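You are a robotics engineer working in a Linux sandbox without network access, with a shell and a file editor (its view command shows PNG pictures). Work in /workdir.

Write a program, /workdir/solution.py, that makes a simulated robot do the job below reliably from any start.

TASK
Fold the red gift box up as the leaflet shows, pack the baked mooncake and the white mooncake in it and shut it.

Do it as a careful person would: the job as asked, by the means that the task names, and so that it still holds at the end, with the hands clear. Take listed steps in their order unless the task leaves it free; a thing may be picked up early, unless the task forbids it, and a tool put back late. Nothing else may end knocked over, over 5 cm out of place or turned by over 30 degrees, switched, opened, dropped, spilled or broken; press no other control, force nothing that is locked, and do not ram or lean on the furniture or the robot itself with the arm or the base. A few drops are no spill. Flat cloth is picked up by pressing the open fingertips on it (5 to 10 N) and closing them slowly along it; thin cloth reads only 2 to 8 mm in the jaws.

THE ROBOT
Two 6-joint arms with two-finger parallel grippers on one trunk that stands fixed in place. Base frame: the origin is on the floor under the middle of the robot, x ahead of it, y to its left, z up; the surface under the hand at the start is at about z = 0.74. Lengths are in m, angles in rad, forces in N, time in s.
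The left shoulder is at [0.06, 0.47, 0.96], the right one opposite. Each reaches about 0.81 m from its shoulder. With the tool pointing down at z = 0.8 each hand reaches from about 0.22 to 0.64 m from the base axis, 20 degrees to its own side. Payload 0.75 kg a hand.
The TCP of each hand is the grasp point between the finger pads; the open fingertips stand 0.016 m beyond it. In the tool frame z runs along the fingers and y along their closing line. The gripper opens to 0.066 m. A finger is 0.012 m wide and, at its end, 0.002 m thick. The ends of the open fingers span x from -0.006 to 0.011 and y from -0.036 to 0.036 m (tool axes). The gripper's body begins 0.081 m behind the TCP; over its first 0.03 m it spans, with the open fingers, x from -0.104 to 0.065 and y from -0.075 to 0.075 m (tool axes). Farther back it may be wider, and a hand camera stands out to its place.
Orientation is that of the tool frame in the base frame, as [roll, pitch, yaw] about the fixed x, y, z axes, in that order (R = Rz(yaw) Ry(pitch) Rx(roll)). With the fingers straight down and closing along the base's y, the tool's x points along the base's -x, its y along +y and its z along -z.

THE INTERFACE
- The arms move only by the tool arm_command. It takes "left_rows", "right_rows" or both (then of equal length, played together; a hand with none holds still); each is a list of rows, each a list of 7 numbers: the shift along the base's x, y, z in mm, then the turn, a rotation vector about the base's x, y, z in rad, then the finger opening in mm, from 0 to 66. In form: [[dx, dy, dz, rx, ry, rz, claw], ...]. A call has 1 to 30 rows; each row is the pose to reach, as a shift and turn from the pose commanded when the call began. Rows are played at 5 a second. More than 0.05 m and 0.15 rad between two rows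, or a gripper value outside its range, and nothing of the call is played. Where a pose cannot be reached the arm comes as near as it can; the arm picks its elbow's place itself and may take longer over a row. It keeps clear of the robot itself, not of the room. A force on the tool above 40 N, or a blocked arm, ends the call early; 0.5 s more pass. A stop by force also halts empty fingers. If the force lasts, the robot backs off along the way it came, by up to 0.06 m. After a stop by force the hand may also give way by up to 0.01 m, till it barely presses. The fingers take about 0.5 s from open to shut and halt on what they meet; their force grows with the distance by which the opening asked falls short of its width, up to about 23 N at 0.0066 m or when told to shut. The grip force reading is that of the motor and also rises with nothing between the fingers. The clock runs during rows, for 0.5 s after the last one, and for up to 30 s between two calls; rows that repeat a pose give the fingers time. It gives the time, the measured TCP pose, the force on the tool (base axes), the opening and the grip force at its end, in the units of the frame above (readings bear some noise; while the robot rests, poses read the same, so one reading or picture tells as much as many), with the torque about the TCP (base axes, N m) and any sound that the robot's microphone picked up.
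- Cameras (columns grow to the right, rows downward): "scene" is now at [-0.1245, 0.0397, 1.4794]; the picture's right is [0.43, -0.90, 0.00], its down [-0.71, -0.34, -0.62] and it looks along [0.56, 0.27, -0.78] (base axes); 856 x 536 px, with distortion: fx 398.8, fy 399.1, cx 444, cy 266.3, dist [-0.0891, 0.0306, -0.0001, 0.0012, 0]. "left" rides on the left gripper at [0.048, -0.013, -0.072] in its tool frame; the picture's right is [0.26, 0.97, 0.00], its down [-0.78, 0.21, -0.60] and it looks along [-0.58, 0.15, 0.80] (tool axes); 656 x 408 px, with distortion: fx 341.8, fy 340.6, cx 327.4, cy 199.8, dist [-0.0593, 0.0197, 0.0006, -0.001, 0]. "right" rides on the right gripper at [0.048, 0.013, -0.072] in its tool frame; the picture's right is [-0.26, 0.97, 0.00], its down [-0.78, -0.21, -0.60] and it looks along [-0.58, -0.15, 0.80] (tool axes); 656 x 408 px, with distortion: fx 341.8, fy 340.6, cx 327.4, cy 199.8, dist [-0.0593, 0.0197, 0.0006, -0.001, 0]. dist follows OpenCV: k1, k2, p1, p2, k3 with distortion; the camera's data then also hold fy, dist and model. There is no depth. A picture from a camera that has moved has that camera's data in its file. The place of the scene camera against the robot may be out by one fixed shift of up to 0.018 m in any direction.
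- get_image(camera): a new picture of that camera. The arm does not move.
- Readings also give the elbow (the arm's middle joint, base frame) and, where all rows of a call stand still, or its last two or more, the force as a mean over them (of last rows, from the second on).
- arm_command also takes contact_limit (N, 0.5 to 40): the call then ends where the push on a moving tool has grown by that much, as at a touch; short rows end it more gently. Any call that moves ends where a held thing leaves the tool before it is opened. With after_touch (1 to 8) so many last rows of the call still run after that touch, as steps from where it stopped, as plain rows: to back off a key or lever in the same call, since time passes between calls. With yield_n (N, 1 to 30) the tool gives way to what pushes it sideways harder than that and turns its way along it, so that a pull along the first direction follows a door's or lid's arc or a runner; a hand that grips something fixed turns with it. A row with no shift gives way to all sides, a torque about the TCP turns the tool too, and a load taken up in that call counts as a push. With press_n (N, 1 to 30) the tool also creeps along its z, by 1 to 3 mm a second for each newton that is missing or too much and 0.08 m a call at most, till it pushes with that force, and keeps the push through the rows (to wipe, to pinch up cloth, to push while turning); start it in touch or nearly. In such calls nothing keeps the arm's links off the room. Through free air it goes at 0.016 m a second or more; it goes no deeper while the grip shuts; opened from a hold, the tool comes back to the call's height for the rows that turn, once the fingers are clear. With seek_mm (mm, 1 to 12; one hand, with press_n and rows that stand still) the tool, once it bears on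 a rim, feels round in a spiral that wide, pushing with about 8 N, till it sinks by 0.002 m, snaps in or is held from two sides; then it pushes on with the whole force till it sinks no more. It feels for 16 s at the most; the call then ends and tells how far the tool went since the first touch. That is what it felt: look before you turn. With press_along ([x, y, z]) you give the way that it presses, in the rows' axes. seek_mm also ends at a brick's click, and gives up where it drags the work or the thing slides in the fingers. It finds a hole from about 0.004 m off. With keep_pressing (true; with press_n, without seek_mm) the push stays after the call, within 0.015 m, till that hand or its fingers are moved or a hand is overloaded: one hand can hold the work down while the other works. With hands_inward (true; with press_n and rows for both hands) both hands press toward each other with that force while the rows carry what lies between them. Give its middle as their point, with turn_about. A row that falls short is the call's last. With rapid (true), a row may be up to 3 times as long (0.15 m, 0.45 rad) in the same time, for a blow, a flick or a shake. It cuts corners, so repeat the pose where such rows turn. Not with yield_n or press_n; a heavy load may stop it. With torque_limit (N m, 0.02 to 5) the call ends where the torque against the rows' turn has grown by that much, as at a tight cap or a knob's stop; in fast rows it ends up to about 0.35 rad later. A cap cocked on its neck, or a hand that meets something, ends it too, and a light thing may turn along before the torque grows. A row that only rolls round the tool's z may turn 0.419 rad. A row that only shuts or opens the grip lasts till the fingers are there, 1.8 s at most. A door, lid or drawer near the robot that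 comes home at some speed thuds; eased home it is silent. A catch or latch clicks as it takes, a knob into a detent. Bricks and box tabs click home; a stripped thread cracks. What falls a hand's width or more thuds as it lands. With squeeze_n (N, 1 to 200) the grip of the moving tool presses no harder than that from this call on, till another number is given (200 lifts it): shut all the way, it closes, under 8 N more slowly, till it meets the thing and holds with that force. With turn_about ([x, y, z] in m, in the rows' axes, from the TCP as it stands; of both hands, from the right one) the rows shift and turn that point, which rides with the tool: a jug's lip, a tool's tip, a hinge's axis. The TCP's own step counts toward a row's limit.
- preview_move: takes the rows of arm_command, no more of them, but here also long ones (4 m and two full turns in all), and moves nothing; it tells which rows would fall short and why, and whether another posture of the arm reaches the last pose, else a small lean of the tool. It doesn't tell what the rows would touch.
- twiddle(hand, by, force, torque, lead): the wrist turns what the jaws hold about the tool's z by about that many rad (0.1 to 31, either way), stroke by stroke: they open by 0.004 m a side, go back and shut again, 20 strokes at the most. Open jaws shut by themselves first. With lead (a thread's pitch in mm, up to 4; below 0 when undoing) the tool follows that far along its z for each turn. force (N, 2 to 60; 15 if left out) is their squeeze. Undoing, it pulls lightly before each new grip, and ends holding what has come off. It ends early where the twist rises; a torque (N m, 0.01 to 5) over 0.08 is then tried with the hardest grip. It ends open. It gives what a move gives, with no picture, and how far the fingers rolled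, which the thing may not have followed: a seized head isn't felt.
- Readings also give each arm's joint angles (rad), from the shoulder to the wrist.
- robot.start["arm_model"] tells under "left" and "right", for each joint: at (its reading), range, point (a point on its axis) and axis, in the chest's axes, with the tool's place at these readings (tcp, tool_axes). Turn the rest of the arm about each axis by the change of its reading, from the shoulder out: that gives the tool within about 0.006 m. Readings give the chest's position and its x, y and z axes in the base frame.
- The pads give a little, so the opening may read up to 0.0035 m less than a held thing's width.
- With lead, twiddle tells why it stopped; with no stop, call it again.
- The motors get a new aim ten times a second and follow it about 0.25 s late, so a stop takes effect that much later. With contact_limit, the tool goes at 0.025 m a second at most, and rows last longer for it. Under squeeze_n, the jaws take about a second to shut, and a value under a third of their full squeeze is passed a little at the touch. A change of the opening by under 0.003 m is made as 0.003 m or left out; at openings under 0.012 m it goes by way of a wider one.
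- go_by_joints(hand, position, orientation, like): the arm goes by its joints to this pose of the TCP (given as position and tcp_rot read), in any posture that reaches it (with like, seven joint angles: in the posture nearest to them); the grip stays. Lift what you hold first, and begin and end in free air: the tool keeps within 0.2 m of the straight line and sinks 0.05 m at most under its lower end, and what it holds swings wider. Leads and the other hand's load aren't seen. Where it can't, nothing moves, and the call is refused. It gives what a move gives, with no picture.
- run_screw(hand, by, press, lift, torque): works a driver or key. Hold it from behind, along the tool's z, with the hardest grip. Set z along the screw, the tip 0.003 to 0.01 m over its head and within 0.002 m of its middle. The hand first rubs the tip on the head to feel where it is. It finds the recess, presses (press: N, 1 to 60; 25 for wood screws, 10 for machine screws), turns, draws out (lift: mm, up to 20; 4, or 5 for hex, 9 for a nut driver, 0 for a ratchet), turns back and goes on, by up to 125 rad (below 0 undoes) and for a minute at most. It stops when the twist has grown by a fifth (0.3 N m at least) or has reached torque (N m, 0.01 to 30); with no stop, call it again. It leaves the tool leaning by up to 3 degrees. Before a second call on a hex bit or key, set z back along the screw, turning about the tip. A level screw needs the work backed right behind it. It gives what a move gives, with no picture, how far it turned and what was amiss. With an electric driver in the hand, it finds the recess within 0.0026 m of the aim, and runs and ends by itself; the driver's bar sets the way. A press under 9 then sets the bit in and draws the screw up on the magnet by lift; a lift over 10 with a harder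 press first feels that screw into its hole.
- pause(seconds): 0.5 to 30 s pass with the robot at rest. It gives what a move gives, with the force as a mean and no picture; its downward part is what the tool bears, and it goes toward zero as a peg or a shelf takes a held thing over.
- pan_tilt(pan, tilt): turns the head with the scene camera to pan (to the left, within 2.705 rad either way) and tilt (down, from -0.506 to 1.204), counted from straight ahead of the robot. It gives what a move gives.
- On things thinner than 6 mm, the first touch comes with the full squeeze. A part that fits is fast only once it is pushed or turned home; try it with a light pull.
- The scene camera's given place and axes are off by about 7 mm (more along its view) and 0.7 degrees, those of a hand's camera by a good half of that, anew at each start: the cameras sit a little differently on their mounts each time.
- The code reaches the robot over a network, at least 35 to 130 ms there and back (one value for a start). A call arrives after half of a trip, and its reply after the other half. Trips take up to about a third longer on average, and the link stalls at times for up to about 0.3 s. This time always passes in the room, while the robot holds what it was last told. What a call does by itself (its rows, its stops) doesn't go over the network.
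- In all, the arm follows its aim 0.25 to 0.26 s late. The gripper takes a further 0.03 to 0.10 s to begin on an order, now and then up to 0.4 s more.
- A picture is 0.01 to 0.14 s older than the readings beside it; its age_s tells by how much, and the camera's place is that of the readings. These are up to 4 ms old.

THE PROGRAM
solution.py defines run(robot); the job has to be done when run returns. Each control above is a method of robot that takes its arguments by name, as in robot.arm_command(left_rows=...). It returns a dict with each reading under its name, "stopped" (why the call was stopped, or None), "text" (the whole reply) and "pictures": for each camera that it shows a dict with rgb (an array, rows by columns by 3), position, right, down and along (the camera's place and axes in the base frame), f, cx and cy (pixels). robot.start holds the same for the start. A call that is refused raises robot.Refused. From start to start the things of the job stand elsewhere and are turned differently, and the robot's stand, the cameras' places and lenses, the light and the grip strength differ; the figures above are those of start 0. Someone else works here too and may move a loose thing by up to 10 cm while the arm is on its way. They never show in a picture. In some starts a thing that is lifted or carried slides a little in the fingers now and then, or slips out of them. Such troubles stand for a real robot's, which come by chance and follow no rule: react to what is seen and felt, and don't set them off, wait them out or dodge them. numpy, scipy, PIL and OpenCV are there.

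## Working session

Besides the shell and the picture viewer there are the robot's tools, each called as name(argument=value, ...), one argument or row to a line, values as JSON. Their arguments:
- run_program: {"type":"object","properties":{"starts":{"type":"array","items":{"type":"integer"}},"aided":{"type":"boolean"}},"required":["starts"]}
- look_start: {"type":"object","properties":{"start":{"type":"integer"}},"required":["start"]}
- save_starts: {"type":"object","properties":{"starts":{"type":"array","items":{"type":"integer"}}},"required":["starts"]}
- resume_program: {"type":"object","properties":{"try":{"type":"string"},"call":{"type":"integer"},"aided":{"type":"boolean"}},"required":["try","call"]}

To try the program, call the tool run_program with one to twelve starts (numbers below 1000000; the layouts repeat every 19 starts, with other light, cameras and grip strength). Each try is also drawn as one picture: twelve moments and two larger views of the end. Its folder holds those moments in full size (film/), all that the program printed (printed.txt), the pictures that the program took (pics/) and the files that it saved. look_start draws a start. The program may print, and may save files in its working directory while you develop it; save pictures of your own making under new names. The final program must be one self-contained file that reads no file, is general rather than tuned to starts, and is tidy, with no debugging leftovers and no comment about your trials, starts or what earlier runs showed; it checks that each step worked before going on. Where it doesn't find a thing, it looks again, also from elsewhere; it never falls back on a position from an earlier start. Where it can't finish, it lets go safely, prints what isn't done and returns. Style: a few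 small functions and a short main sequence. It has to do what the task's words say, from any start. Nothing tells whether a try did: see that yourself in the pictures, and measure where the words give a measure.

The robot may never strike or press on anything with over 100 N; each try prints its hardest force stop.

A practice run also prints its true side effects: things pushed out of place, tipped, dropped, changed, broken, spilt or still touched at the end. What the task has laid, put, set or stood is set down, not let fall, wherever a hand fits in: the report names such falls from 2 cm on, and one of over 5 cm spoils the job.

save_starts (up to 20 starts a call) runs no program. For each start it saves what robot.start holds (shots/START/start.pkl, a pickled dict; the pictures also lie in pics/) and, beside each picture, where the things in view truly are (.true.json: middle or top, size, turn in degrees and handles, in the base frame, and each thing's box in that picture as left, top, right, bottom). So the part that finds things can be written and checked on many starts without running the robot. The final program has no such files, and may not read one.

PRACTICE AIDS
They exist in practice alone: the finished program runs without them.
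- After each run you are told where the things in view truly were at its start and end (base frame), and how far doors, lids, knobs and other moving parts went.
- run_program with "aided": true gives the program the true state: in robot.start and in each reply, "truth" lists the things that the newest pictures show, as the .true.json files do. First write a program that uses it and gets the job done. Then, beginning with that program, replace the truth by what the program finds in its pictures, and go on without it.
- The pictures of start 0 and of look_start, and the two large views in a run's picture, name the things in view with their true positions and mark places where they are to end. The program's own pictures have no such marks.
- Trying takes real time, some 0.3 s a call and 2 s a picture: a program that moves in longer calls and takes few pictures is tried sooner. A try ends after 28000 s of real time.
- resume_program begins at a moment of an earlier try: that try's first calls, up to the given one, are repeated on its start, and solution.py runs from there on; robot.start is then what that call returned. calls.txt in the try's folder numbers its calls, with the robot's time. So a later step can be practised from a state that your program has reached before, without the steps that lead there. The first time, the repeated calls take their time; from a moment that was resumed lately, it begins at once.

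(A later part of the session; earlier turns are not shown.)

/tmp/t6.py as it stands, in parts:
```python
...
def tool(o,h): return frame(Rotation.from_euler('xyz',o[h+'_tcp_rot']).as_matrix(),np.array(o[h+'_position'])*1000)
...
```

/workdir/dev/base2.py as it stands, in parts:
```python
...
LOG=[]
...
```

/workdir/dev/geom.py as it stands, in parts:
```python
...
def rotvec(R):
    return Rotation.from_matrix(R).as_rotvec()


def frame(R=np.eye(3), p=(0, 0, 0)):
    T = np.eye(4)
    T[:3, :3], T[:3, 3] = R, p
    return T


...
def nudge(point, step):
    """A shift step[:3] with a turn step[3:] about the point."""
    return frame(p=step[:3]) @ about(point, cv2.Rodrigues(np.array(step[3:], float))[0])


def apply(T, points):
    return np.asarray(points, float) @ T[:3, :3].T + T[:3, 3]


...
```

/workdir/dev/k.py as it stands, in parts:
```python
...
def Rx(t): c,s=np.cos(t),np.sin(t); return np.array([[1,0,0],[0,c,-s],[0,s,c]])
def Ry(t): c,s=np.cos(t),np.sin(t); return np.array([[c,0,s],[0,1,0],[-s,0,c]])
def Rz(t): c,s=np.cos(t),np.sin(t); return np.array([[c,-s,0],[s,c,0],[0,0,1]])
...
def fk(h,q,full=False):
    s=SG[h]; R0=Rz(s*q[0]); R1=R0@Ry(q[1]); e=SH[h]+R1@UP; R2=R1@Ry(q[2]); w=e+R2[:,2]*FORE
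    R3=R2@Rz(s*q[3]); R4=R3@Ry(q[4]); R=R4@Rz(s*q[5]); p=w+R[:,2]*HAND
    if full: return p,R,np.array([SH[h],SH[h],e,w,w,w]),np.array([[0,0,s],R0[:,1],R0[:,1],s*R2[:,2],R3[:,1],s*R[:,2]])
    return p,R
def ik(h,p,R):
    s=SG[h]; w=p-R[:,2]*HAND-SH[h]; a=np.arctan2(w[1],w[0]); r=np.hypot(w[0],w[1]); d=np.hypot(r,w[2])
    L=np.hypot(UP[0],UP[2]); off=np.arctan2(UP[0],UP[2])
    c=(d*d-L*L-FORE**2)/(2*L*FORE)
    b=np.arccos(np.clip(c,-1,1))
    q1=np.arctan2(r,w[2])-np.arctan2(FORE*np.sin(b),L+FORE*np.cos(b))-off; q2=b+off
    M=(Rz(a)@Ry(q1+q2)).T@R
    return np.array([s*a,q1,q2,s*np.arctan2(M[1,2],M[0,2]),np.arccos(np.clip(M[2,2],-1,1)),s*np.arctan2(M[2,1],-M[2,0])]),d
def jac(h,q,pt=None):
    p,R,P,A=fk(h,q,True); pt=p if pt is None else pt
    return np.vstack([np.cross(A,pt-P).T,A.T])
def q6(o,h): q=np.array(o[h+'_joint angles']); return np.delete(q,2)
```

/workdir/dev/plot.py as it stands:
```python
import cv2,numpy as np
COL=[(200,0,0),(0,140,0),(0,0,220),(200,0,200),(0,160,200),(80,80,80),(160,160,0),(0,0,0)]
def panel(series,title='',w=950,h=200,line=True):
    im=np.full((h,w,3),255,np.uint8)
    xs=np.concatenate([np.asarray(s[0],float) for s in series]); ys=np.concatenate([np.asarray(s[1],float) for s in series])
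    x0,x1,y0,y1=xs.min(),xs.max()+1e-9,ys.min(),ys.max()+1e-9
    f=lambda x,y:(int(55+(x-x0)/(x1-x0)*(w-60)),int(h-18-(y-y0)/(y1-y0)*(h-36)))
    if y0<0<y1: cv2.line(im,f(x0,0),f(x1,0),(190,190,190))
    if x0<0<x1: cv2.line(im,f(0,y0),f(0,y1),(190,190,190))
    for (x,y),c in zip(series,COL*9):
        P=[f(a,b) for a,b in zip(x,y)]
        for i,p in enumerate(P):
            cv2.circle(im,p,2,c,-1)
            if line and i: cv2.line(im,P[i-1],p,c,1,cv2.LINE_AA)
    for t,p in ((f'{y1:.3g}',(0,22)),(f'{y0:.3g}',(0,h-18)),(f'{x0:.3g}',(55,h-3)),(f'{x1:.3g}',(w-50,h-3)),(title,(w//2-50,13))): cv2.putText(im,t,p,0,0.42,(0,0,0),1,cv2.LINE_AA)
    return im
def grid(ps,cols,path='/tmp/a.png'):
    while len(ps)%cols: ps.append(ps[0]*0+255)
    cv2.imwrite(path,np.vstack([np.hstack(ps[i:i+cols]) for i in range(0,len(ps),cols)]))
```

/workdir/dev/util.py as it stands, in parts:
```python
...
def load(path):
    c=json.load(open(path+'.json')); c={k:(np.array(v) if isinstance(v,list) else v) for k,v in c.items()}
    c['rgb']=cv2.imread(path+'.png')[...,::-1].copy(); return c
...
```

```bash
cd /workdir; cat > /tmp/t7.py <<'E'
import pickle,collections,sys
sys.path.insert(0,'dev'); import k
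for f in 'geom box vis show'.split(): exec(open(f'dev/{f}.py').read())
from scipy.optimize import least_squares
np.set_printoptions(precision=2,suppress=True,linewidth=200)
out=pickle.load(open('/tmp/cal.pkl','rb')); data=pickle.load(open('/tmp/tool.pkl','rb'))
obs=collections.defaultdict(list)
for (s,h,i,b,info,o,pose,B),(_,_,_,T,T0,cnt,cov) in zip(out,data):
    if cnt<180: continue
    obs[s,h].append(dict(q=k.ik(h,T0[:3,3]/1000,T0[:3,:3])[0],q6=k.q6(o,h),b=b,M=inv(b@inv(B))@np.eye(4),m=b@inv(B)@T,B=B,cov=cov[:6,:6],T=T,T0=T0))
print(np.std([d['q']-d['q6'] for v in obs.values() for d in v],0)*1000,np.mean([d['q']-d['q6'] for v in obs.values() for d in v],0)*1000)
def grav(h,q):
    p,R,P,A=k.fk(h,q,True); t=np.zeros(6)
    for m,c,j in ((0.8,(P[1]+P[2])/2,2),(0.8,(P[2]+P[3])/2,3),(0.9,p-R[:,2]*0.11-R[:,0]*0.01,6)):
        t[:j]+=(A[:j]*np.cross(c-P[:j],[0,0,-9.8*m])).sum(1)
    return t
def model(h,q,x,mode):
    t=grav(h,q); dq=np.radians(x[:6])
    if 'g' in mode: dq=dq+np.radians(x[6:12])*t*[1,0.2,0.3,1,1,1]
    if 'b' in mode: dq=dq+np.radians(x[12:18])*np.tanh(t/0.03)
    if 's' in mode: dq=dq+np.radians(x[24:30])*(q-[0.7,0.5,1.5,0.3,0.9,0.8])
    p,R=k.fk(h,q+dq); T=frame(R,p*1000)
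    if 'B' in mode: T=nudge(np.array([400,200,740.]),np.r_[x[18:21],np.radians(x[21:24])])@T
    if 't' in mode: T=T@nudge(np.zeros(3),np.r_[x[30:33],np.radians(x[33:36])])
    return T
prior=np.r_[[4]*6,[1]*6,[0.5]*6,[2]*3,[0.3]*3,[0.5]*6,[1]*3,[0.4]*3]
for mode in ('','t','g','b','B','s','gbt','gbtB','gbtBs'):
  print('MODE',mode)
  for key,L in obs.items():
    def res(x,raw=False):
        r=[];dp=[]
        for d in L:
            T=model(key[1],d['q'],x,mode); b=d['m']@inv(T)@d['B']; E=b@inv(d['b']); pv=np.array([0,0,100.])
            e=np.r_[apply(E,pv)-pv,rotvec(E[:3,:3])]
            r.append(np.linalg.solve(np.linalg.cholesky(d['cov']+np.diag([0.2**2]*3+[0.001**2]*3)),e)); dp.append(np.r_[apply(d['T'],[0,0,16])-apply(T,[0,0,16]),np.degrees(rotvec(d['T'][:3,:3]@T[:3,:3].T))])
        return np.array(dp) if raw else np.concatenate(r+[x/prior])
    f=least_squares(res,np.zeros(36),loss='soft_l1'); x=f.x
    print(key,'cost %.0f'%f.cost,len(L),'rms',np.sqrt((res(x,True)**2).mean(0)),'off',x[:6],*([x[6:12]] if mode=='g' else [x[12:18]] if mode=='b' else [x[18:24]] if mode=='B' else [x[30:]] if mode=='t' else []))
E
python3 /tmp/t7.py | cut -c1-190
```

```text
[0.65 0.81 1.2  1.5  1.28 1.55] [ 0.2  -0.32  0.35 -0.56 -0.63  1.3 ]
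MODE 
(16, 'left') cost 150 19 rms [0.69 1.   0.98 0.3  0.29 0.19] off [-0.37  0.86 -1.18 -0.36  2.04 -5.89]
(16, 'right') cost 85 14 rms [0.93 0.8  0.69 0.24 0.28 0.21] off [ 0.11 -0.45  0.79  0.83 -2.26  1.23]
(15, 'left') cost 329 19 rms [1.63 1.88 1.79 0.38 0.41 0.2 ] off [-1.44  1.41 -2.34  1.21  4.62 -0.23]
(15, 'right') cost 58 14 rms [0.53 0.69 0.74 0.19 0.14 0.12] off [ 0.12  0.18 -0.51 -0.24  0.1  -1.66]
(9, 'left') cost 149 20 rms [0.82 1.02 1.04 0.33 0.27 0.18] off [ 0.1  -0.44  0.78  0.74 -1.7  -1.81]
(9, 'right') cost 56 14 rms [0.57 0.36 1.09 0.17 0.21 0.1 ] off [-1.18 -0.71  0.52  3.76 -0.01  2.  ]
MODE t
(16, 'left') cost 133 19 rms [0.82 0.92 0.82 0.25 0.32 0.2 ] off [-0.33  0.52 -0.92 -0.44  1.92 -5.78] [-0.63  0.18  1.52 -0.01  0.17  0.03]
(16, 'right') cost 64 14 rms [0.48 0.59 0.68 0.21 0.18 0.14] off [ 0.12 -0.6   0.91  0.77 -2.11  1.29] [-0.23  0.61  1.15  0.05 -0.27  0.01]
(15, 'left') cost 287 19 rms [1.1  2.06 1.68 0.36 0.29 0.27] off [-1.33  1.15 -2.22  1.18  4.51  0.03] [-2.29  0.17  0.54 -0.3   0.37  0.  ]
(15, 'right') cost 48 14 rms [0.54 0.52 0.67 0.17 0.1  0.11] off [ 0.15 -0.01 -0.21 -0.27 -0.05 -1.61] [-0.79  0.38  0.15  0.    0.15 -0.01]
(9, 'left') cost 118 20 rms [0.53 0.95 1.21 0.28 0.18 0.19] off [ 0.12 -0.66  0.83  0.79 -1.62 -1.88] [-0.69  0.97  1.36  0.14 -0.07  0.02]
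(9, 'right') cost 53 14 rms [0.7  0.36 1.06 0.15 0.24 0.12] off [-1.18 -0.61  0.38  3.74  0.1   2.01] [ 0.23  0.04 -0.13 -0.   -0.16  0.02]
MODE g
(16, 'left') cost 100 19 rms [0.73 1.01 0.57 0.28 0.23 0.17] off [-0.37  1.43 -1.31 -0.36  2.01 -5.95] [ 0.   -0.4   0.16 -0.71 -0.44  1.26]
(16, 'right') cost 72 14 rms [0.79 0.72 0.47 0.23 0.27 0.19] off [ 0.14 -1.45  1.18  0.58 -2.31  1.37] [ 0.    0.55 -0.31 -0.87  0.02  0.35]
(15, 'left') cost 266 19 rms [1.48 1.75 0.87 0.42 0.39 0.14] off [-1.53  2.6  -2.77  1.25  4.55 -0.43] [ 0.   -0.83  0.52 -0.83 -0.6   0.67]
(15, 'right') cost 52 14 rms [0.43 0.71 0.71 0.19 0.12 0.11] off [ 0.1   0.21  0.14 -0.21  0.16 -1.76] [-0.   -0.01 -0.59 -0.11 -0.09  1.21]
(9, 'left') cost 113 20 rms [0.68 1.07 0.77 0.32 0.25 0.18] off [ 0.13 -1.1   1.02  0.7  -1.76 -1.82] [-0.    0.48 -0.18 -0.37  0.05 -0.33]
(9, 'right') cost 54 14 rms [0.5  0.35 0.98 0.19 0.22 0.09] off [-1.19 -0.96  0.78  3.77  0.06  1.96] [ 0.    0.15 -0.24 -0.   -0.21  0.59]
MODE b
(16, 'left') cost 138 19 rms [0.73 1.02 0.96 0.28 0.28 0.18] off [-0.36  0.83 -1.1  -0.38  1.97 -5.95] [ 0.    0.01 -0.02 -0.1  -0.06  0.12]
(16, 'right') cost 82 14 rms [0.87 0.8  0.68 0.23 0.27 0.21] off [ 0.12 -0.45  0.81  0.72 -2.29  1.35] [ 0.   -0.01  0.01 -0.12 -0.01 -0.12]
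(15, 'left') cost 319 19 rms [1.62 1.85 1.76 0.41 0.39 0.21] off [-1.43  1.38 -2.3   1.18  4.61 -0.31] [ 0.    0.02 -0.03 -0.05  0.06  0.33]
(15, 'right') cost 53 14 rms [0.43 0.68 0.77 0.19 0.13 0.11] off [ 0.11  0.19 -0.52 -0.24  0.17 -1.92] [-0.    0.   -0.01 -0.04 -0.07  0.31]
(9, 'left') cost 144 20 rms [0.81 1.05 1.04 0.31 0.25 0.19] off [ 0.1  -0.44  0.79  0.72 -1.72 -1.82] [-0.   -0.01  0.01 -0.07 -0.01 -0.1 ]
(9, 'right') cost 52 14 rms [0.5  0.35 1.09 0.19 0.2  0.09] off [-1.19 -0.68  0.48  3.74  0.22  1.9 ] [-0.   -0.01  0.01 -0.02 -0.22  0.13]
MODE B
(16, 'left') cost 81 19 rms [0.56 0.65 0.64 0.27 0.27 0.15] off [-0.    0.58 -0.27 -0.24  1.83 -5.52] [ 6.73 -0.58  2.11 -0.28 -0.36 -0.14]
(16, 'right') cost 48 14 rms [0.52 0.36 0.68 0.15 0.2  0.13] off [-0.04 -0.24  0.55  0.83 -2.05  0.84] [-0.69  0.6   0.83 -0.04 -0.15 -0.45]
(15, 'left') cost 78 19 rms [0.69 0.8  0.49 0.25 0.27 0.11] off [-0.61  0.27 -0.26  1.28  3.95  0.56] [12.24 -0.52  0.71 -0.44  0.02 -0.16]
(15, 'right') cost 43 14 rms [0.32 0.49 0.63 0.18 0.09 0.1 ] off [ 0.17 -0.14  0.02 -0.38 -0.07 -1.67] [0.67 1.5  0.31 0.1  0.23 0.01]
(9, 'left') cost 75 20 rms [0.54 0.84 0.62 0.27 0.14 0.19] off [-0.    0.56 -0.08  0.63 -1.53 -1.93] [-3.09  0.75  3.47 -0.45 -0.38  0.09]
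(9, 'right') cost 49 14 rms [0.58 0.31 0.95 0.16 0.23 0.12] off [-1.19 -0.41  0.17  3.58  0.02  1.88] [-1.   -0.62  0.98  0.13  0.18 -0.19]
MODE s
(16, 'left') cost 102 19 rms [0.75 0.97 0.63 0.27 0.26 0.15] off [-0.36  0.81 -1.09 -0.32  1.91 -5.95]
(16, 'right') cost 69 14 rms [0.75 0.82 0.49 0.24 0.22 0.17] off [ 0.28 -0.58  0.92  0.69 -2.39  1.35]
(15, 'left') cost 249 19 rms [1.22 1.53 0.72 0.44 0.5  0.2 ] off [-1.52  1.25 -2.08  1.29  4.39 -0.39]
(15, 'right') cost 48 14 rms [0.47 0.59 0.61 0.18 0.12 0.1 ] off [ 0.07  0.14 -0.46 -0.21  0.19 -1.7 ]
(9, 'left') cost 106 20 rms [0.58 0.99 0.75 0.3  0.23 0.17] off [ 0.14 -0.46  0.95  0.74 -1.8  -1.87]
(9, 'right') cost 50 14 rms [0.52 0.39 0.97 0.18 0.18 0.1 ] off [-1.13 -0.75  0.53  3.74  0.    2.12]
MODE gbt
(16, 'left') cost 88 19 rms [0.65 0.89 0.57 0.24 0.22 0.15] off [-0.33  1.56 -1.44 -0.39  2.06 -5.9 ]
(16, 'right') cost 54 14 rms [0.43 0.51 0.48 0.21 0.19 0.13] off [ 0.14 -0.98  1.52  0.66 -2.11  1.41]
(15, 'left') cost 209 19 rms [0.93 1.97 0.91 0.48 0.22 0.13] off [-1.33  2.79 -2.76  1.17  4.42 -0.2 ]
(15, 'right') cost 41 14 rms [0.41 0.57 0.61 0.16 0.09 0.09] off [ 0.13  0.05  0.18 -0.24 -0.02 -1.86]
(9, 'left') cost 89 20 rms [0.46 0.92 0.79 0.28 0.19 0.19] off [ 0.15 -1.46  1.33  0.73 -1.72 -1.8 ]
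(9, 'right') cost 49 14 rms [0.61 0.39 0.99 0.15 0.21 0.1 ] off [-1.21 -0.83  0.52  3.85  0.22  1.8 ]
MODE gbtB
(16, 'left') cost 65 19 rms [0.54 0.62 0.64 0.24 0.24 0.13] off [-0.03  0.18 -0.04 -0.25  1.85 -5.64]
(16, 'right') cost 38 14 rms [0.51 0.31 0.52 0.15 0.18 0.11] off [-0.01 -0.63  0.85  0.75 -1.92  0.64]
(15, 'left') cost 63 19 rms [0.47 0.8  0.56 0.24 0.21 0.09] off [-0.53 -0.08 -0.56  1.23  3.92  0.54]
(15, 'right') cost 34 14 rms [0.36 0.42 0.57 0.15 0.09 0.08] off [ 0.16 -0.63  0.86 -0.31 -0.02 -1.73]
(9, 'left') cost 57 20 rms [0.39 0.8  0.65 0.24 0.14 0.18] off [-0.02  0.07  0.15  0.65 -1.5  -1.98]
(9, 'right') cost 35 14 rms [0.38 0.29 0.84 0.14 0.16 0.1 ] off [-1.17 -0.95  0.5   3.57  0.28  1.79]
MODE gbtBs
(16, 'left') cost 58 19 rms [0.55 0.64 0.61 0.22 0.22 0.1 ] off [-0.11  0.65 -0.72 -0.11  1.78 -5.64]
(16, 'right') cost 30 14 rms [0.51 0.32 0.55 0.13 0.18 0.08] off [ 0.04 -0.11  1.    1.22 -2.19  0.76]
(15, 'left') cost 56 19 rms [0.39 0.71 0.49 0.23 0.2  0.08] off [-0.64  0.97 -0.87  1.33  3.8   0.47]
(15, 'right') cost 28 14 rms [0.32 0.41 0.47 0.14 0.08 0.06] off [ 0.19 -0.93  0.15 -0.3  -0.24 -1.6 ]
(9, 'left') cost 54 20 rms [0.36 0.77 0.67 0.24 0.15 0.15] off [ 0.    0.59  0.08  0.73 -1.56 -1.98]
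(9, 'right') cost 32 14 rms [0.34 0.29 0.82 0.13 0.15 0.09] off [-1.1  -0.18 -0.59  3.57  0.21  1.94]
```

```bash
cd /workdir; cat > /tmp/t8.py <<'E'
import pickle,sys,numpy as np
sys.path.insert(0,'dev'); import k
np.set_printoptions(precision=1,suppress=True,linewidth=200)
from scipy.spatial.transform import Rotation as Rot
def grav(h,q):
    p,R,P,A=k.fk(h,q,True); t=np.zeros(6)
    for m,c,j in ((0.8,(P[1]+P[2])/2,2),(0.8,(P[2]+P[3])/2,3),(0.9,p-R[:,2]*0.11-R[:,0]*0.01,6)):
        t[:j]+=(A[:j]*np.cross(c-P[:j],[0,0,-9.8*m])).sum(1)
    return t
import plot
ps=[]
for s in (16,15,9):
    L=pickle.load(open(f'runs/012_start{s}/log.pkl','rb'))
    for hh in ('left','right'):
        E=[];G=[];DQ=[];qp=None
        for h,cp,cR,p,R,o in L:
            if h!=hh: continue
            qw=k.ik(h,p,R)[0]; qr=k.ik(h,np.array(o[h+'_position']),Rot.from_euler('xyz',o[h+'_tcp_rot']).as_matrix())[0]
            E.append((qr-qw)*1000); G.append(grav(h,qr)); DQ.append(np.sign(k.ik(h,cp,cR)[0]-qw) if qp is None else np.sign(qw-qp)); qp=qw
        E,G,DQ=map(np.array,(E,G,DQ)); line=f'{s} {hh[0]} '
        for j in range(6):
            A=np.c_[np.ones(len(E)),G[:,j]-G[:,j].mean(),DQ[:,j]]; c=np.linalg.lstsq(A,E[:,j],rcond=1e-6)[0]
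            line+=f'| {c} sd {np.std(E[:,j]-A@c):.1f} '
        print(line)
E
python3 /tmp/t8.py; cat dev/fitlag.py | head -40
```

```text
16 l | [3.6 0.  1.4] sd 5.0 | [-3.6  1.9 -1.6] sd 4.4 | [ 12.7 -12.4  -2.4] sd 6.5 | [-14.4  -4.4  -2.4] sd 17.3 | [-2.5 44.4  0.5] sd 8.8 | [ 14.9 214.1  -1.6] sd 17.0 
16 r | [-2.3  0.   4.3] sd 4.6 | [ 2.7 -1.3 -4.3] sd 6.4 | [ 25.5 -52.4  -0.5] sd 7.9 | [  2.9 -74.8  -0.6] sd 18.6 | [-8.1 20.3  4.4] sd 7.9 | [ -0.6 357.7   0.6] sd 16.8 
15 l | [ 6.5  0.  -0.8] sd 6.0 | [ 1.3  4.7 -2.4] sd 5.1 | [  7.2 -17.1  -4.1] sd 8.7 | [-23.2  11.8  -3.2] sd 18.7 | [ 1.2 52.  -0.4] sd 10.8 | [ 23.2 730.2   0.2] sd 14.5 
15 r | [-1.1  0.   4.1] sd 3.5 | [ 6.7 -2.5 -5.2] sd 5.5 | [ 11.6 -19.6  -7.7] sd 10.9 | [ -0.6 -49.7  -7.1] sd 14.8 | [-5.3 12.5  0.7] sd 8.7 | [  6.8 363.9  -0.9] sd 12.7 
9 l | [ 6.3  0.  -2.3] sd 6.2 | [-0.1  6.  -3. ] sd 6.0 | [ -2.8 -11.8  -0.4] sd 7.2 | [-30.8  37.7  -9.4] sd 19.3 | [ 5.8 19.5 -0.4] sd 11.3 | [ 31.2 986.6   3.7] sd 17.8 
9 r | [-2.9  0.   0.2] sd 4.3 | [ 4.1  3.5 -3.2] sd 11.3 | [15.6 14.5  0.6] sd 19.5 | [ 11.7 -18.   -5.7] sd 14.0 | [  1.7 -10.8   4.3] sd 18.2 | [ -5.3 339.5  -3.8] sd 11.3 
import sys,pickle; sys.path.insert(0,'dev')
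from k import *; from plot import *
from scipy.optimize import least_squares
np.set_printoptions(precision=2,suppress=True,linewidth=200)
def play(qc,w):
    q=qc[0].copy(); out=[]
    for i,c in enumerate(qc):
        ww=w[i] if w.ndim>1 else w
        q=np.clip(q,c-ww,c+ww); out.append(q)
    return np.array(out)
ps=[]
for run in sys.argv[1:]:
  L=pickle.load(open(run+'/log.pkl','rb'))
  for h in ('left','right'):
    P=np.array([T[h][0] for T,n,o in L]); qc=np.array([ik(h,*T[h])[0] for T,n,o in L])
    pr=np.array([o[h+'_position'] for T,n,o in L]); Rr=Rot.from_euler('xyz',[o[h+'_tcp_rot'] for T,n,o in L]).as_matrix()
    qr=np.array([ik(h,p,R)[0] for p,R in zip(pr,Rr)])
    J=np.array([jac(h,q) for q in qc]); W=np.array([o[h+'_wrist_force']+o[h+'_ft_torque'] for T,n,o in L])
    tau=np.einsum('nij,ni->nj',J,W)
    er=np.hstack([pr-P,Rot.from_matrix(Rr@np.array([T[h][1].T for T,n,o in L])).as_rotvec()])
    def res(x):
        w=np.r_[x[:3],0,0,0]*1e-3
        e=np.einsum('nij,nj->ni',J,play(qc,w)-qc)
        return (er-e)*1000*[1,1,1,.2,.2,.2]
    def res2(x):
        r=res(x).reshape(-1,25,6); return (r-r.mean(1,keepdims=True)).ravel()
    s=least_squares(res2,[5,10,10]); r=res(s.x)
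    print(run,h,s.x,'raw',er.std(0)*1000,'res',r.std(0),'local',res2(s.x).reshape(-1,6).std(0))
    print(r.reshape(-1,25,6).mean(1).T)
    x=np.arange(len(r)); ps.append(panel([(x,r[:,i]) for i in range(3)],h)); ps.append(panel([(((play(qc,np.r_[s.x,0,0,0]*1e-3)-qc)*1000)[:,j],tau[:,j]) for j in range(3)],'tau',line=False))
grid(ps,2)
```

```bash
cd /workdir; cat > dev/e6.py <<'E'
def run(robot):
    a=A(robot); rng=np.random.default_rng(1)
    H=('left','right')
    for h in H:
        s=1 if h=='left' else -1
        p=np.array([0.35,s*0.25,0.95]); o=robot.go_by_joints(hand=h,position=list(p),orientation=[np.pi,0,np.pi]); a.p[h]=p; a.R[h]=D
        print(o['text'][:600])
    def both(T,n=None):
        dd={h:(T[h][0]-a.p[h],Rot.from_matrix(T[h][1]@a.R[h].T).as_rotvec()) for h in H}
        n=n or int(max(2,max(max(np.linalg.norm(d)/0.025,np.linalg.norm(r)/0.1) for d,r in dd.values())+1))
        rows={h+'_rows':[[float(x) for x in (*(d*1000*i/n),*(r*i/n),66)] for i in range(1,n+1)] for h,(d,r) in dd.items()}
        o=robot.arm_command(**rows); a.last=o
        for h in H: a.p[h],a.R[h]=T[h]
        LOG.append((dict(T),n,{k:v for k,v in o.items() if k not in('pictures','truth')}))
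        if o['stopped'] or 'short' in o['text']: print(o['text'][:300])
    for big in range(12):
        T={}
        for h in H:
            s=1 if h=='left' else -1
            while True:
                p=np.array([rng.uniform(0.3,0.45),s*rng.uniform(0.1,0.28),rng.uniform(0.85,0.89)])
                R=Rx(-s*rng.uniform(0.0,0.7))@Ry(rng.uniform(-0.5,0.2))@Rz(rng.uniform(-1.3,1.3))@D
                if ik(h,p,R)[1]<0.55 and ik(h,p,R)[0][4]>0.5: break
            T[h]=(p,R)
        both(T)
        for rep in range(2):
            u={h:rng.normal(size=3) for h in H}; w={h:rng.normal(size=3)*0.5 for h in H}
            for k in (1,2,3,4,4,3,2,1,0):
                both({h:(T[h][0]+u[h]/np.linalg.norm(u[h])*0.005*k,Rot.from_rotvec(w[h]*0.02*k).as_matrix()@T[h][1]) for h in H})
    pickle.dump(LOG,open('log.pkl','wb'))
E
cat dev/k.py dev/base2.py dev/e6.py > solution.py
```

```text
(no output)
```

run_program(
  starts=[15],
  aided=true,
)

```text
start 15: the program ran to its end; ended at 260 s after 230 calls; force stops 0; side effects: none; picture: runs/014_start15/film.png
truly, at the start (base frame, m): red gift box middle [0.422, 0.168, 0.741], turned -74.0 degrees; baked mooncake middle [0.483, -0.116, 0.755], turned 177.0 degrees; red gift box inside top [0.423, 0.168, 0.743], turned -74.0 degrees; white mooncake middle [0.385, -0.075, 0.755], turned 59.0 degrees; red gift box right front ear middle [0.377, 0.043, 0.741], turned to -0.0 degrees (shut 90.0, open 0.0); red gift box left side middle [0.391, 0.271, 0.741], turned to -0.0 degrees (shut 90.0, open 0.0); red gift box left front ear middle [0.317, 0.249, 0.741], turned to -0.0 degrees (shut 90.0, open 0.0); red gift box left back ear middle [0.465, 0.292, 0.741], turned to 0.0 degrees (shut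 90.0, open 0.0); red gift box right side middle [0.452, 0.065, 0.741], turned to -0.0 degrees (shut 90.0, open 0.0); red gift box front wall middle [0.347, 0.146, 0.741], turned to -0.0 degrees (shut 90.0, open 0.0); red gift box back wall middle [0.496, 0.19, 0.741], turned to -0.0 degrees (shut 90.0, open 0.0); red gift box wall top middle [0.32, 0.138, 0.741], turned to -0.0 degrees (shut 90.0, open 0.0); red gift box left lid wing middle [0.54, 0.301, 0.741], turned to 0.0 degrees (shut 90.0, open 0.0); red gift box inner wall middle [0.292, 0.13, 0.741], turned to -0.0 degrees (shut 90.0, open 0.0); red gift box right back ear middle [0.525, 0.087, 0.741], turned to 0.0 degrees (shut 90.0, open 0.0); red gift box lid middle [0.565, 0.21, 0.741], turned to -0.0 degrees (shut 90.0, open 0.0)
truly, at the end (base frame, m): red gift box middle [0.422, 0.168, 0.741], turned -74.0 degrees; baked mooncake middle [0.483, -0.116, 0.755], turned 177.0 degrees; red gift box inside top [0.423, 0.168, 0.743], turned -74.0 degrees; white mooncake middle [0.385, -0.075, 0.755], turned 59.0 degrees; red gift box wall top middle [0.32, 0.138, 0.741], turned to -0.0 degrees (shut 90.0, open 0.0); red gift box front wall middle [0.347, 0.146, 0.741], turned to -0.0 degrees (shut 90.0, open 0.0); red gift box inner wall middle [0.292, 0.13, 0.741], turned to -0.0 degrees (shut 90.0, open 0.0); red gift box left front ear middle [0.317, 0.249, 0.741], turned to -0.0 degrees (shut 90.0, open 0.0); red gift box right front ear middle [0.377, 0.043, 0.741], turned to -0.0 degrees (shut 90.0, open 0.0); red gift box left side middle [0.391, 0.271, 0.741], turned to -0.0 degrees (shut 90.0, open 0.0); red gift box right side middle [0.452, 0.065, 0.741], turned to -0.0 degrees (shut 90.0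, open 0.0); red gift box back wall middle [0.496, 0.19, 0.741], turned to -0.0 degrees (shut 90.0, open 0.0); red gift box left back ear middle [0.465, 0.292, 0.741], turned to 0.0 degrees (shut 90.0, open 0.0); red gift box right back ear middle [0.525, 0.087, 0.741], turned to 0.0 degrees (shut 90.0, open 0.0); red gift box lid middle [0.565, 0.21, 0.741], turned to -0.0 degrees (shut 90.0, open 0.0); red gift box left lid wing middle [0.54, 0.301, 0.741], turned to 0.0 degrees (shut 90.0, open 0.0)
truly, parts that move: red gift box right front ear turns from 90 (shut) to 0 (open) degrees: -0 at the start, -0 to -0 on the way, -0 at the end; red gift box left side turns from 90 (shut) to 0 (open) degrees: -0 at the start, -0 to -0 on the way, -0 at the end; red gift box left front ear turns from 90 (shut) to 0 (open) degrees: -0 at the start, -0 to -0 on the way, -0 at the end; red gift box left back ear turns from 90 (shut) to 0 (open) degrees: 0 at the start, 0 to 0 on the way, 0 at the end; red gift box right side turns from 90 (shut) to 0 (open) degrees: -0 at the start, -0 to -0 on the way, -0 at the end; red gift box front wall turns from 90 (shut) to 0 (open) degrees: -0 at the start, -0 to -0 on the way, -0 at the end; red gift box back wall turns from 90 (shut) to 0 (open) degrees: -0 at the start, -0 to -0 on the way, -0 at the end; red gift box wall top turns from 90 (shut) to 0 (open) degrees: -0 at the start, -0 to -0 on the way, -0 at the end
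time_s: 1.2
left_position: [0.351, 0.2524, 0.9412]
left_tcp_rot: [3.126, -0.024, 3.138]
left_wrist_force: [6.3, -4.0, 0.4]
left_ft_torque: [0.04, -0.03, -0.08]
left_finger_gap: 0.0661
left_gripper_force: 0.1
left_joint angles: [0.641, 0.105, 0.0, 1.847, 0.002, 1.22, 0.635]
left_elbow: [0.1329, 0.416, 1.2521]
right_position: [0.3886, -0.1494, 0.9431]
right_tcp_rot: [-3.126, -0.014, -3.136]
right_wrist_force: [2.5, 1.7, 1.1]
right_ft_torque: [0.0, 0.06, 0.01]
right_finger_gap: 0.0661
right_gripper_force: 0.0
right_joint angles: [0.773, 0.4, 0.0, 1.407, 0.0, 1.356, 0.768]
right_elbow: [0.1829, -0
time_s: 2.5
left_position: [0.3506, 0.2524, 0.9411]
left_tcp_rot: [3.126, -0.024, 3.138]
left_wrist_force: [5.4, -2.8, 0.7]
left_ft_torque: [0.11, 0.07, -0.1]
left_finger_gap: 0.0661
left_gripper_force: 0.0
left_joint angles: [0.641, 0.103, 0.0, 1.848, 0.002, 1.22, 0.637]
left_elbow: [0.1321, 0.4159, 1.252]
right_position: [0.3482, -0.249, 0.9412]
right_tcp_rot: [-3.124, -0.019, -3.14]
right_wrist_force: [5.8, 3.8, 0.5]
right_ft_torque: [0.01, 0.02, -0.07]
right_finger_gap: 0.0661
right_gripper_force: 0.2
right_joint angles: [0.654, 0.103, 0.0, 1.85, -0.002, 1.216, 0.653]
right_elbow: [0.1309,
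```

```bash
cd /workdir; cat > /tmp/t9.py <<'E'
import pickle,sys,numpy as np
sys.path.insert(0,'dev'); import k
np.set_printoptions(precision=1,suppress=True,linewidth=200)
from scipy.spatial.transform import Rotation as Rot
from plot import *
L=pickle.load(open(sys.argv[1]+'/log.pkl','rb')); ps=[]
for h in ('left',):
    qc=np.array([k.ik(h,*T[h])[0] for T,n,o in L])
    qr=np.array([k.ik(h,np.array(o[h+'_position']),Rot.from_euler('xyz',o[h+'_tcp_rot']).as_matrix())[0] for T,n,o in L])
    q6=np.array([k.q6(o,h) for T,n,o in L]); x=np.arange(len(L))
    dq=np.r_[np.zeros((1,6)),np.diff(qc,axis=0)]
    for j in range(6): ps.append(panel([(x,(qr-qc)[:,j]*1000),(x,-np.clip(dq[:,j]*1000,-12,12)/3)],f'{h} j{j}',w=1900,h=170))
grid(ps,1)
E
python3 /tmp/t9.py runs/014_start15
```

```text
(no output)
```

View /tmp/a.png

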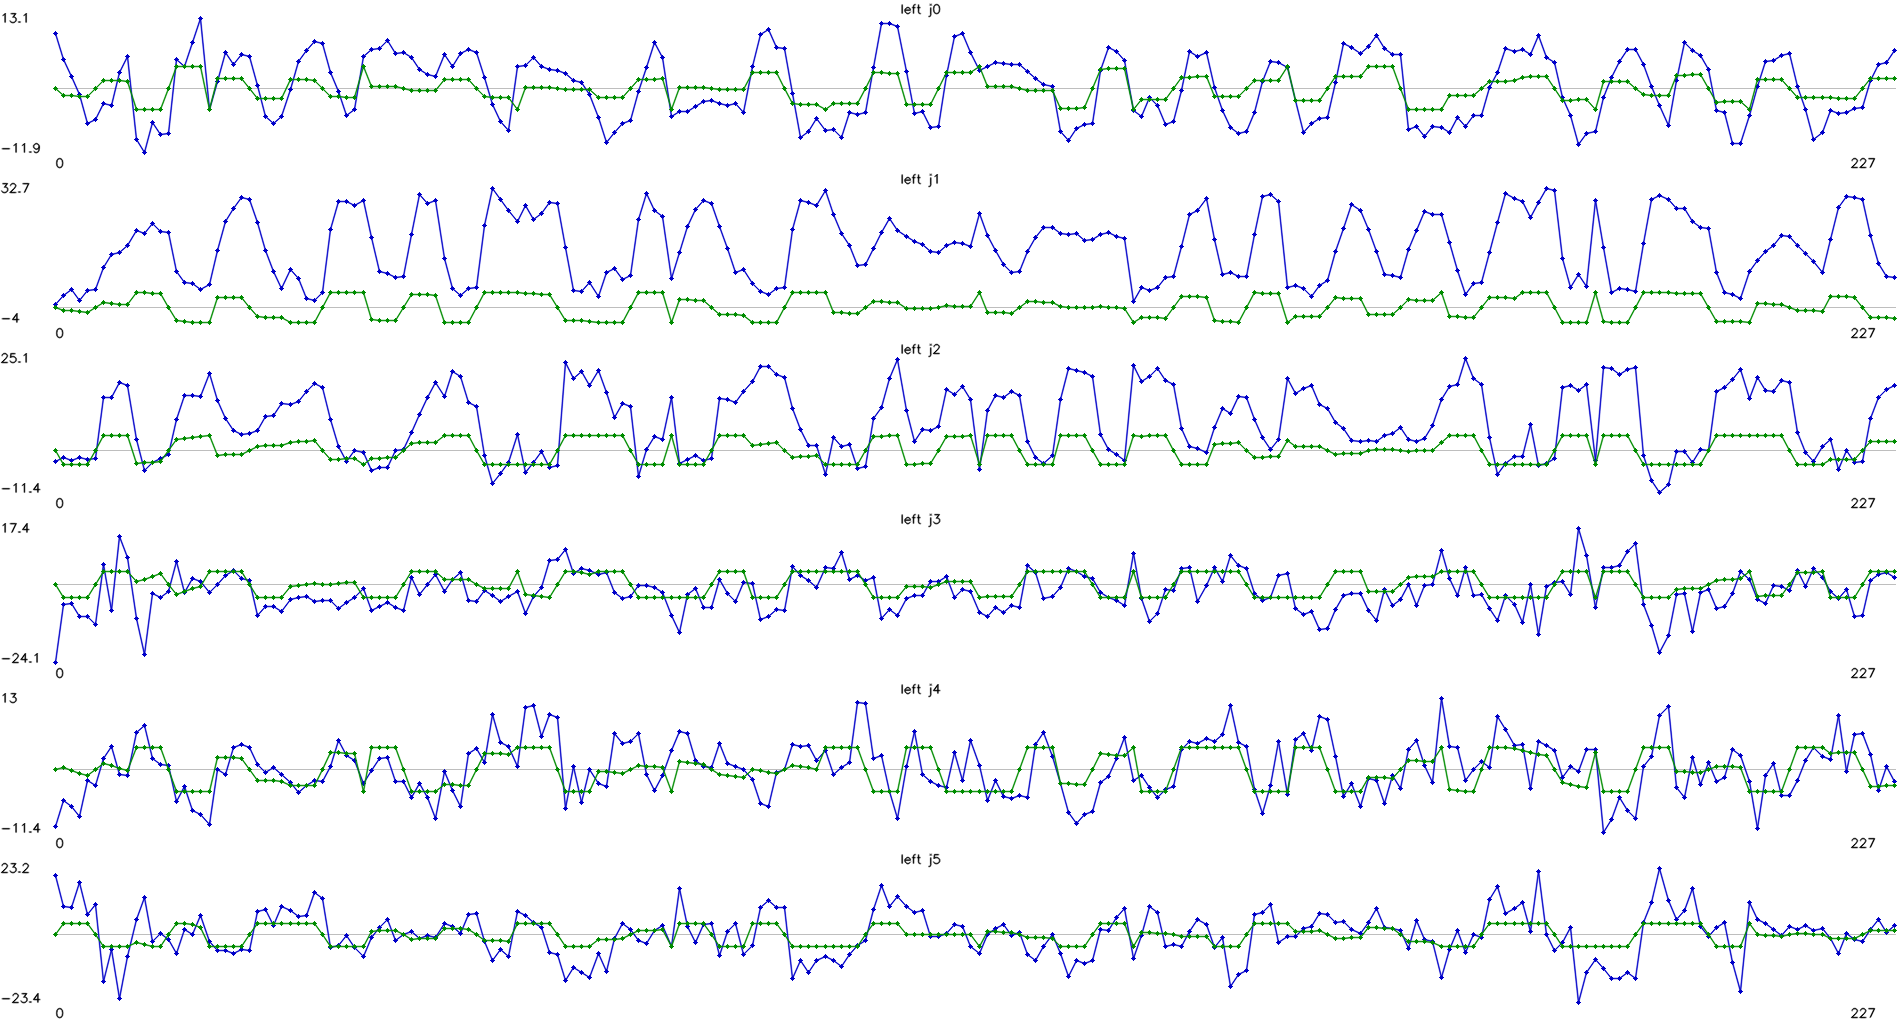

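```bash
cd /workdir; cat > /tmp/t10.py <<'E'
import pickle,sys,numpy as np
sys.path.insert(0,'dev'); import k
np.set_printoptions(precision=2,suppress=True,linewidth=200)
from scipy.spatial.transform import Rotation as Rot
from scipy.optimize import least_squares
from plot import *
def grav(h,q):
    p,R,P,A=k.fk(h,q,True); t=np.zeros(6)
    for m,c,j in ((0.8,(P[1]+P[2])/2,2),(0.8,(P[2]+P[3])/2,3),(0.9,p-R[:,2]*0.11-R[:,0]*0.01,6)):
        t[:j]+=(A[:j]*np.cross(c-P[:j],[0,0,-9.8*m])).sum(1)
    return t
L=pickle.load(open(sys.argv[1]+'/log.pkl','rb')); ps=[]
for h in ('left','right'):
    P=np.array([T[h][0] for T,n,o in L]); qc=np.array([k.ik(h,*T[h])[0] for T,n,o in L])
    pr=np.array([o[h+'_position'] for T,n,o in L]); Rr=Rot.from_euler('xyz',[o[h+'_tcp_rot'] for T,n,o in L]).as_matrix()
    J=np.array([k.jac(h,q) for q in qc]); G=np.array([grav(h,q) for q in qc])
    er=np.hstack([pr-P,Rot.from_matrix(Rr@np.array([T[h][1].T for T,n,o in L])).as_rotvec()])
    def res(x):
        x=x*1e-3; q=qc[0].copy(); out=[]
        for c,g in zip(qc,G):
            w=abs(x[:6]+x[12:18]*abs(g)); m=c+x[6:12]*g; q=np.clip(q,m-w,m+w); out.append(q-c)
        return (er-np.einsum('nij,nj->ni',J,np.array(out)))*1000
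    for name,mask in (('const',[1]*12+[0]*6),('load',[1]*18)):
        s=least_squares(lambda x:np.r_[(res(x*mask)*[1,1,1,.2,.2,.2]).ravel(),x*0.05],[5,10,10,2,2,2]+[0]*12); r=res(s.x*mask)
        print(h,name,(s.x*mask).reshape(3,6).tolist().__class__ and (s.x*mask),'res',r.std(0),r.mean(0),'diff',np.diff(r,axis=0).std(0)/1.41)
    x=np.arange(len(r)); ps+= [panel([(x,r[:,i]) for i in range(3)],h+' pos',w=1900,h=240),panel([(x,r[:,i]) for i in range(3,6)],h+' rot',w=1900,h=200)]
print(G.mean(0),G.std(0))
grid(ps,1)
E
python3 /tmp/t10.py runs/014_start15
```

```text
left const [ 5.79 10.16  8.38  2.09  2.48  4.12  0.    2.61  2.6  12.94  9.66 -8.37  0.    0.    0.    0.    0.    0.  ] res [0.91 0.95 1.05 2.6  3.26 3.92] [-0.12 -0.17 -0.04  0.14 -0.29 -0.68] diff [0.6  0.55 0.66 2.09 2.35 2.96]
left load [ 5.79  1.12  7.31  1.43  2.59  3.8  -0.    2.64  2.63 12.67  9.09 -9.38 -0.    1.44  0.31  4.23 -1.1  13.59] res [0.9  0.96 1.   2.55 3.18 3.88] [-0.11 -0.17 -0.04  0.17 -0.27 -0.66] diff [0.6  0.55 0.66 2.09 2.35 2.94]
right const [  3.9   10.95   7.51   1.9    1.8    3.99   0.     2.54   2.68  10.14   4.54 -19.47   0.     0.     0.     0.     0.     0.  ] res [0.81 0.79 0.98 2.88 3.11 3.21] [ 0.09 -0.04 -0.01 -0.31  0.1   0.26] diff [0.56 0.62 0.66 2.5  2.49 2.74]
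right load [  3.91   3.47  11.13   2.35   0.45   4.36  -0.     2.57   2.69  10.17   4.73 -19.45  -0.     1.14  -1.12  -3.12   5.52 -17.29] res [0.79 0.77 0.91 2.75 3.03 3.22] [ 0.1  -0.03 -0.03 -0.31  0.12  0.26] diff [0.56 0.62 0.66 2.45 2.49 2.74]
[ 0.    6.21  3.33 -0.04  0.17  0.02] [0.   0.97 0.19 0.13 0.11 0.02]
```

View /tmp/a.png

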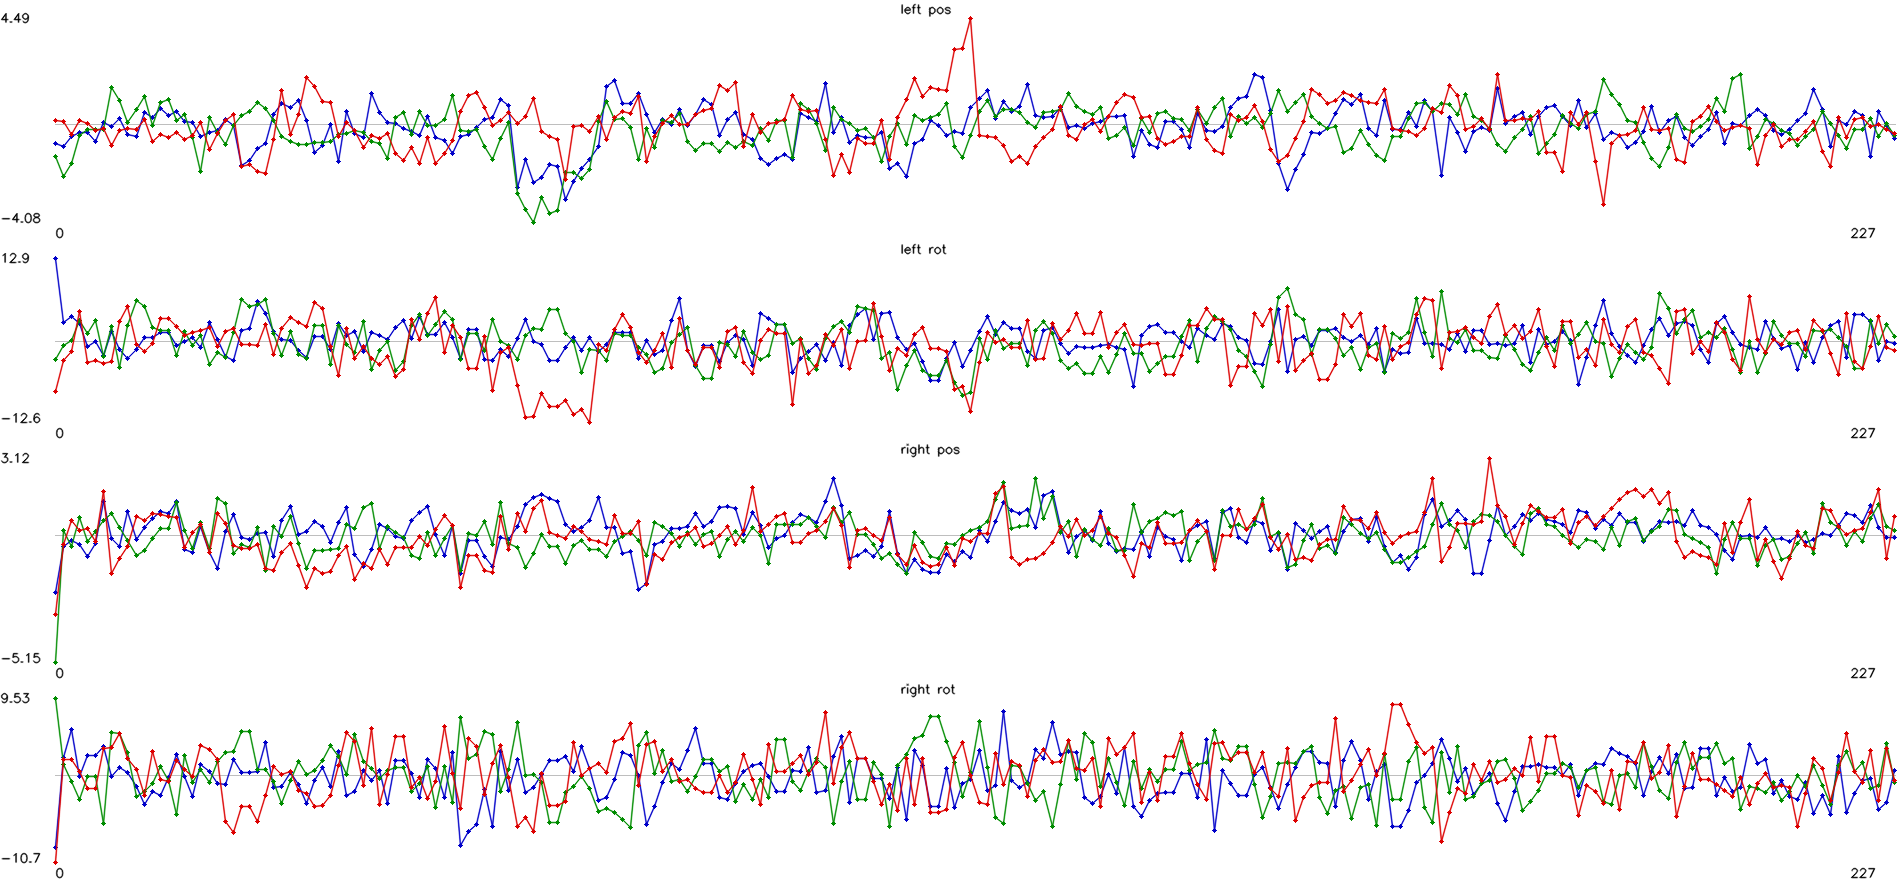

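```bash
cd /workdir; cat > /tmp/t11.py <<'E'
import pickle,sys
sys.path.insert(0,'dev'); import k
for f in 'geom'.split(): exec(open(f'dev/{f}.py').read())
np.set_printoptions(precision=2,suppress=True,linewidth=200)
def tool(o,h): return frame(Rotation.from_euler('xyz',o[h+'_tcp_rot']).as_matrix(),np.array(o[h+'_position'])*1000)
def v6(T): return np.r_[T[:3,3],rotvec(T[:3,:3])*1000]
out=pickle.load(open('/tmp/cal.pkl','rb'))
for S in (16,15,9):
  for H in ('left','right'):
    A=[];B=[];C=[]
    for s,h,i,b,info,o,pose,Bx in out:
        if (s,h)!=(S,H): continue
        p,R=k.fk(h,k.q6(o,h)); Tq=frame(R,p*1000); T=tool(o,h)
        A.append(inv(pose)@T);B.append(inv(pose)@Tq);C.append(inv(T)@Tq)
    print(S,H,*[np.std([v6(inv(L[0])@m) for m in L],0) for L in (A,B,C)],np.mean([v6(m) for m in C],0))
L=pickle.load(open('runs/014_start15/log.pkl','rb'))
for T,n,o in L[2:8]+L[11:16]: print(o['left_position'],o['left_tcp_rot'],o['left_joint angles'],o['left_elbow'],o['left_wrist_force'])
print(o.keys())
E
python3 /tmp/t11.py
```

```text
16 left [0.48 0.47 0.36 2.23 1.99 1.87] [0.6  0.52 0.39 2.24 2.19 1.95] [0.4  0.36 0.24 1.12 0.81 1.27] [-0.03 -0.04 -0.06  0.08  0.67  0.95]
16 right [0.53 0.38 0.31 1.68 2.06 1.94] [0.62 0.44 0.29 1.61 2.21 2.17] [0.34 0.26 0.32 1.07 0.86 0.96] [ 0.12  0.04  0.06  0.21  1.02 -0.73]
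15 left [0.47 0.38 0.25 1.17 1.63 1.95] [0.55 0.56 0.41 1.82 1.79 2.33] [0.26 0.34 0.32 1.15 0.82 1.12] [-0.01  0.07 -0.01 -0.03  0.64  0.38]
15 right [0.47 0.37 0.32 1.45 1.36 1.45] [0.59 0.51 0.55 1.5  1.87 1.51] [0.31 0.54 0.38 0.95 0.96 1.37] [ 0.1  -0.15  0.13  0.26  0.81 -0.84]
9 left [0.62 0.55 0.32 1.18 1.96 2.45] [0.55 0.56 0.42 1.56 1.76 2.55] [0.25 0.26 0.28 1.15 0.86 0.89] [ 0.08  0.11 -0.01 -0.4   1.13  0.72]
9 right [0.74 0.47 0.21 1.12 1.86 1.74] [0.72 0.57 0.27 1.43 2.13 2.08] [0.39 0.36 0.28 0.76 1.3  1.29] [ 0.03 -0.06  0.13  0.35  0.88 -0.79]
[0.369, 0.2696, 0.8485] [-2.494, 0.344, -3.122] [0.309, 0.14, 0.0, 2.419, 1.487, 0.508, -1.124] [0.1562, 0.439, 1.249] [2.6, -1.2, 2.7]
[0.3653, 0.2701, 0.8463] [-2.486, 0.344, -3.112] [0.309, 0.14, 0.0, 2.438, 1.539, 0.51, -1.169] [0.1562, 0.439, 1.249] [1.2, 1.0, 2.5]
[0.3615, 0.2698, 0.8433] [-2.476, 0.349, -3.115] [0.311, 0.145, 0.0, 2.454, 1.59, 0.517, -1.23] [0.1581, 0.4389, 1.2482] [1.5, -0.1, 2.2]
[0.3611, 0.2698, 0.843] [-2.477, 0.347, -3.115] [0.311, 0.147, 0.0, 2.456, 1.593, 0.517, -1.232] [0.1581, 0.4389, 1.2482] [1.8, 0.1, 2.8]
[0.3585, 0.2709, 0.8408] [-2.487, 0.335, -3.128] [0.309, 0.148, 0.0, 2.456, 1.559, 0.517, -1.206] [0.1581, 0.4389, 1.2482] [-2.8, 0.7, -1.1]
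[0.361, 0.2721, 0.8416] [-2.499, 0.324, -3.137] [0.305, 0.147, 0.0, 2.438, 1.494, 0.517, -1.143] [0.1581, 0.4389, 1.2482] [-3.1, 0.1, -1.9]
[0.3686, 0.2688, 0.8487] [-2.557, 0.345, 3.128] [0.342, 0.124, 0.0, 2.403, 1.367, 0.457, -1.004] [0.151, 0.438, 1.2502] [3.9, -0.1, -4.0]
[0.3643, 0.2647, 0.8476] [-2.58, 0.359, 3.117] [0.374, 0.113, 0.0, 2.414, 1.377, 0.419, -1.004] [0.147, 0.4362, 1.251] [4.7, -0.8, -3.4]
[0.3606, 0.2628, 0.8477] [-2.604, 0.37, 3.108] [0.401, 0.103, 0.0, 2.424, 1.368, 0.384, -0.986] [0.1428, 0.435, 1.2522] [4.7, -1.1, -2.6]
[0.3603, 0.2629, 0.8476] [-2.604, 0.37, 3.108] [0.401, 0.101, 0.0, 2.424, 1.368, 0.384, -0.986] [0.1428, 0.435, 1.2522] [4.8, -0.7, -3.0]
[0.3604, 0.2631, 0.8492] [-2.581, 0.364, 3.114] [0.386, 0.101, 0.0, 2.426, 1.386, 0.41, -1.007] [0.1429, 0.436, 1.2519] [0.6, -1.5, 1.0]
dict_keys(['stopped', 'text', 'time_s', 'left_position', 'left_tcp_rot', 'left_wrist_force', 'left_ft_torque', 'left_finger_gap', 'left_gripper_force', 'left_joint angles', 'left_elbow', 'right_position', 'right_tcp_rot', 'right_wrist_force', 'right_ft_torque', 'right_finger_gap', 'right_gripper_force', 'right_joint angles', 'right_elbow', "left joints allow a turn about the tool's z of", "right joints allow a turn about the tool's z of", 'chest position', 'chest axes', 'head pan, tilt'])
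```

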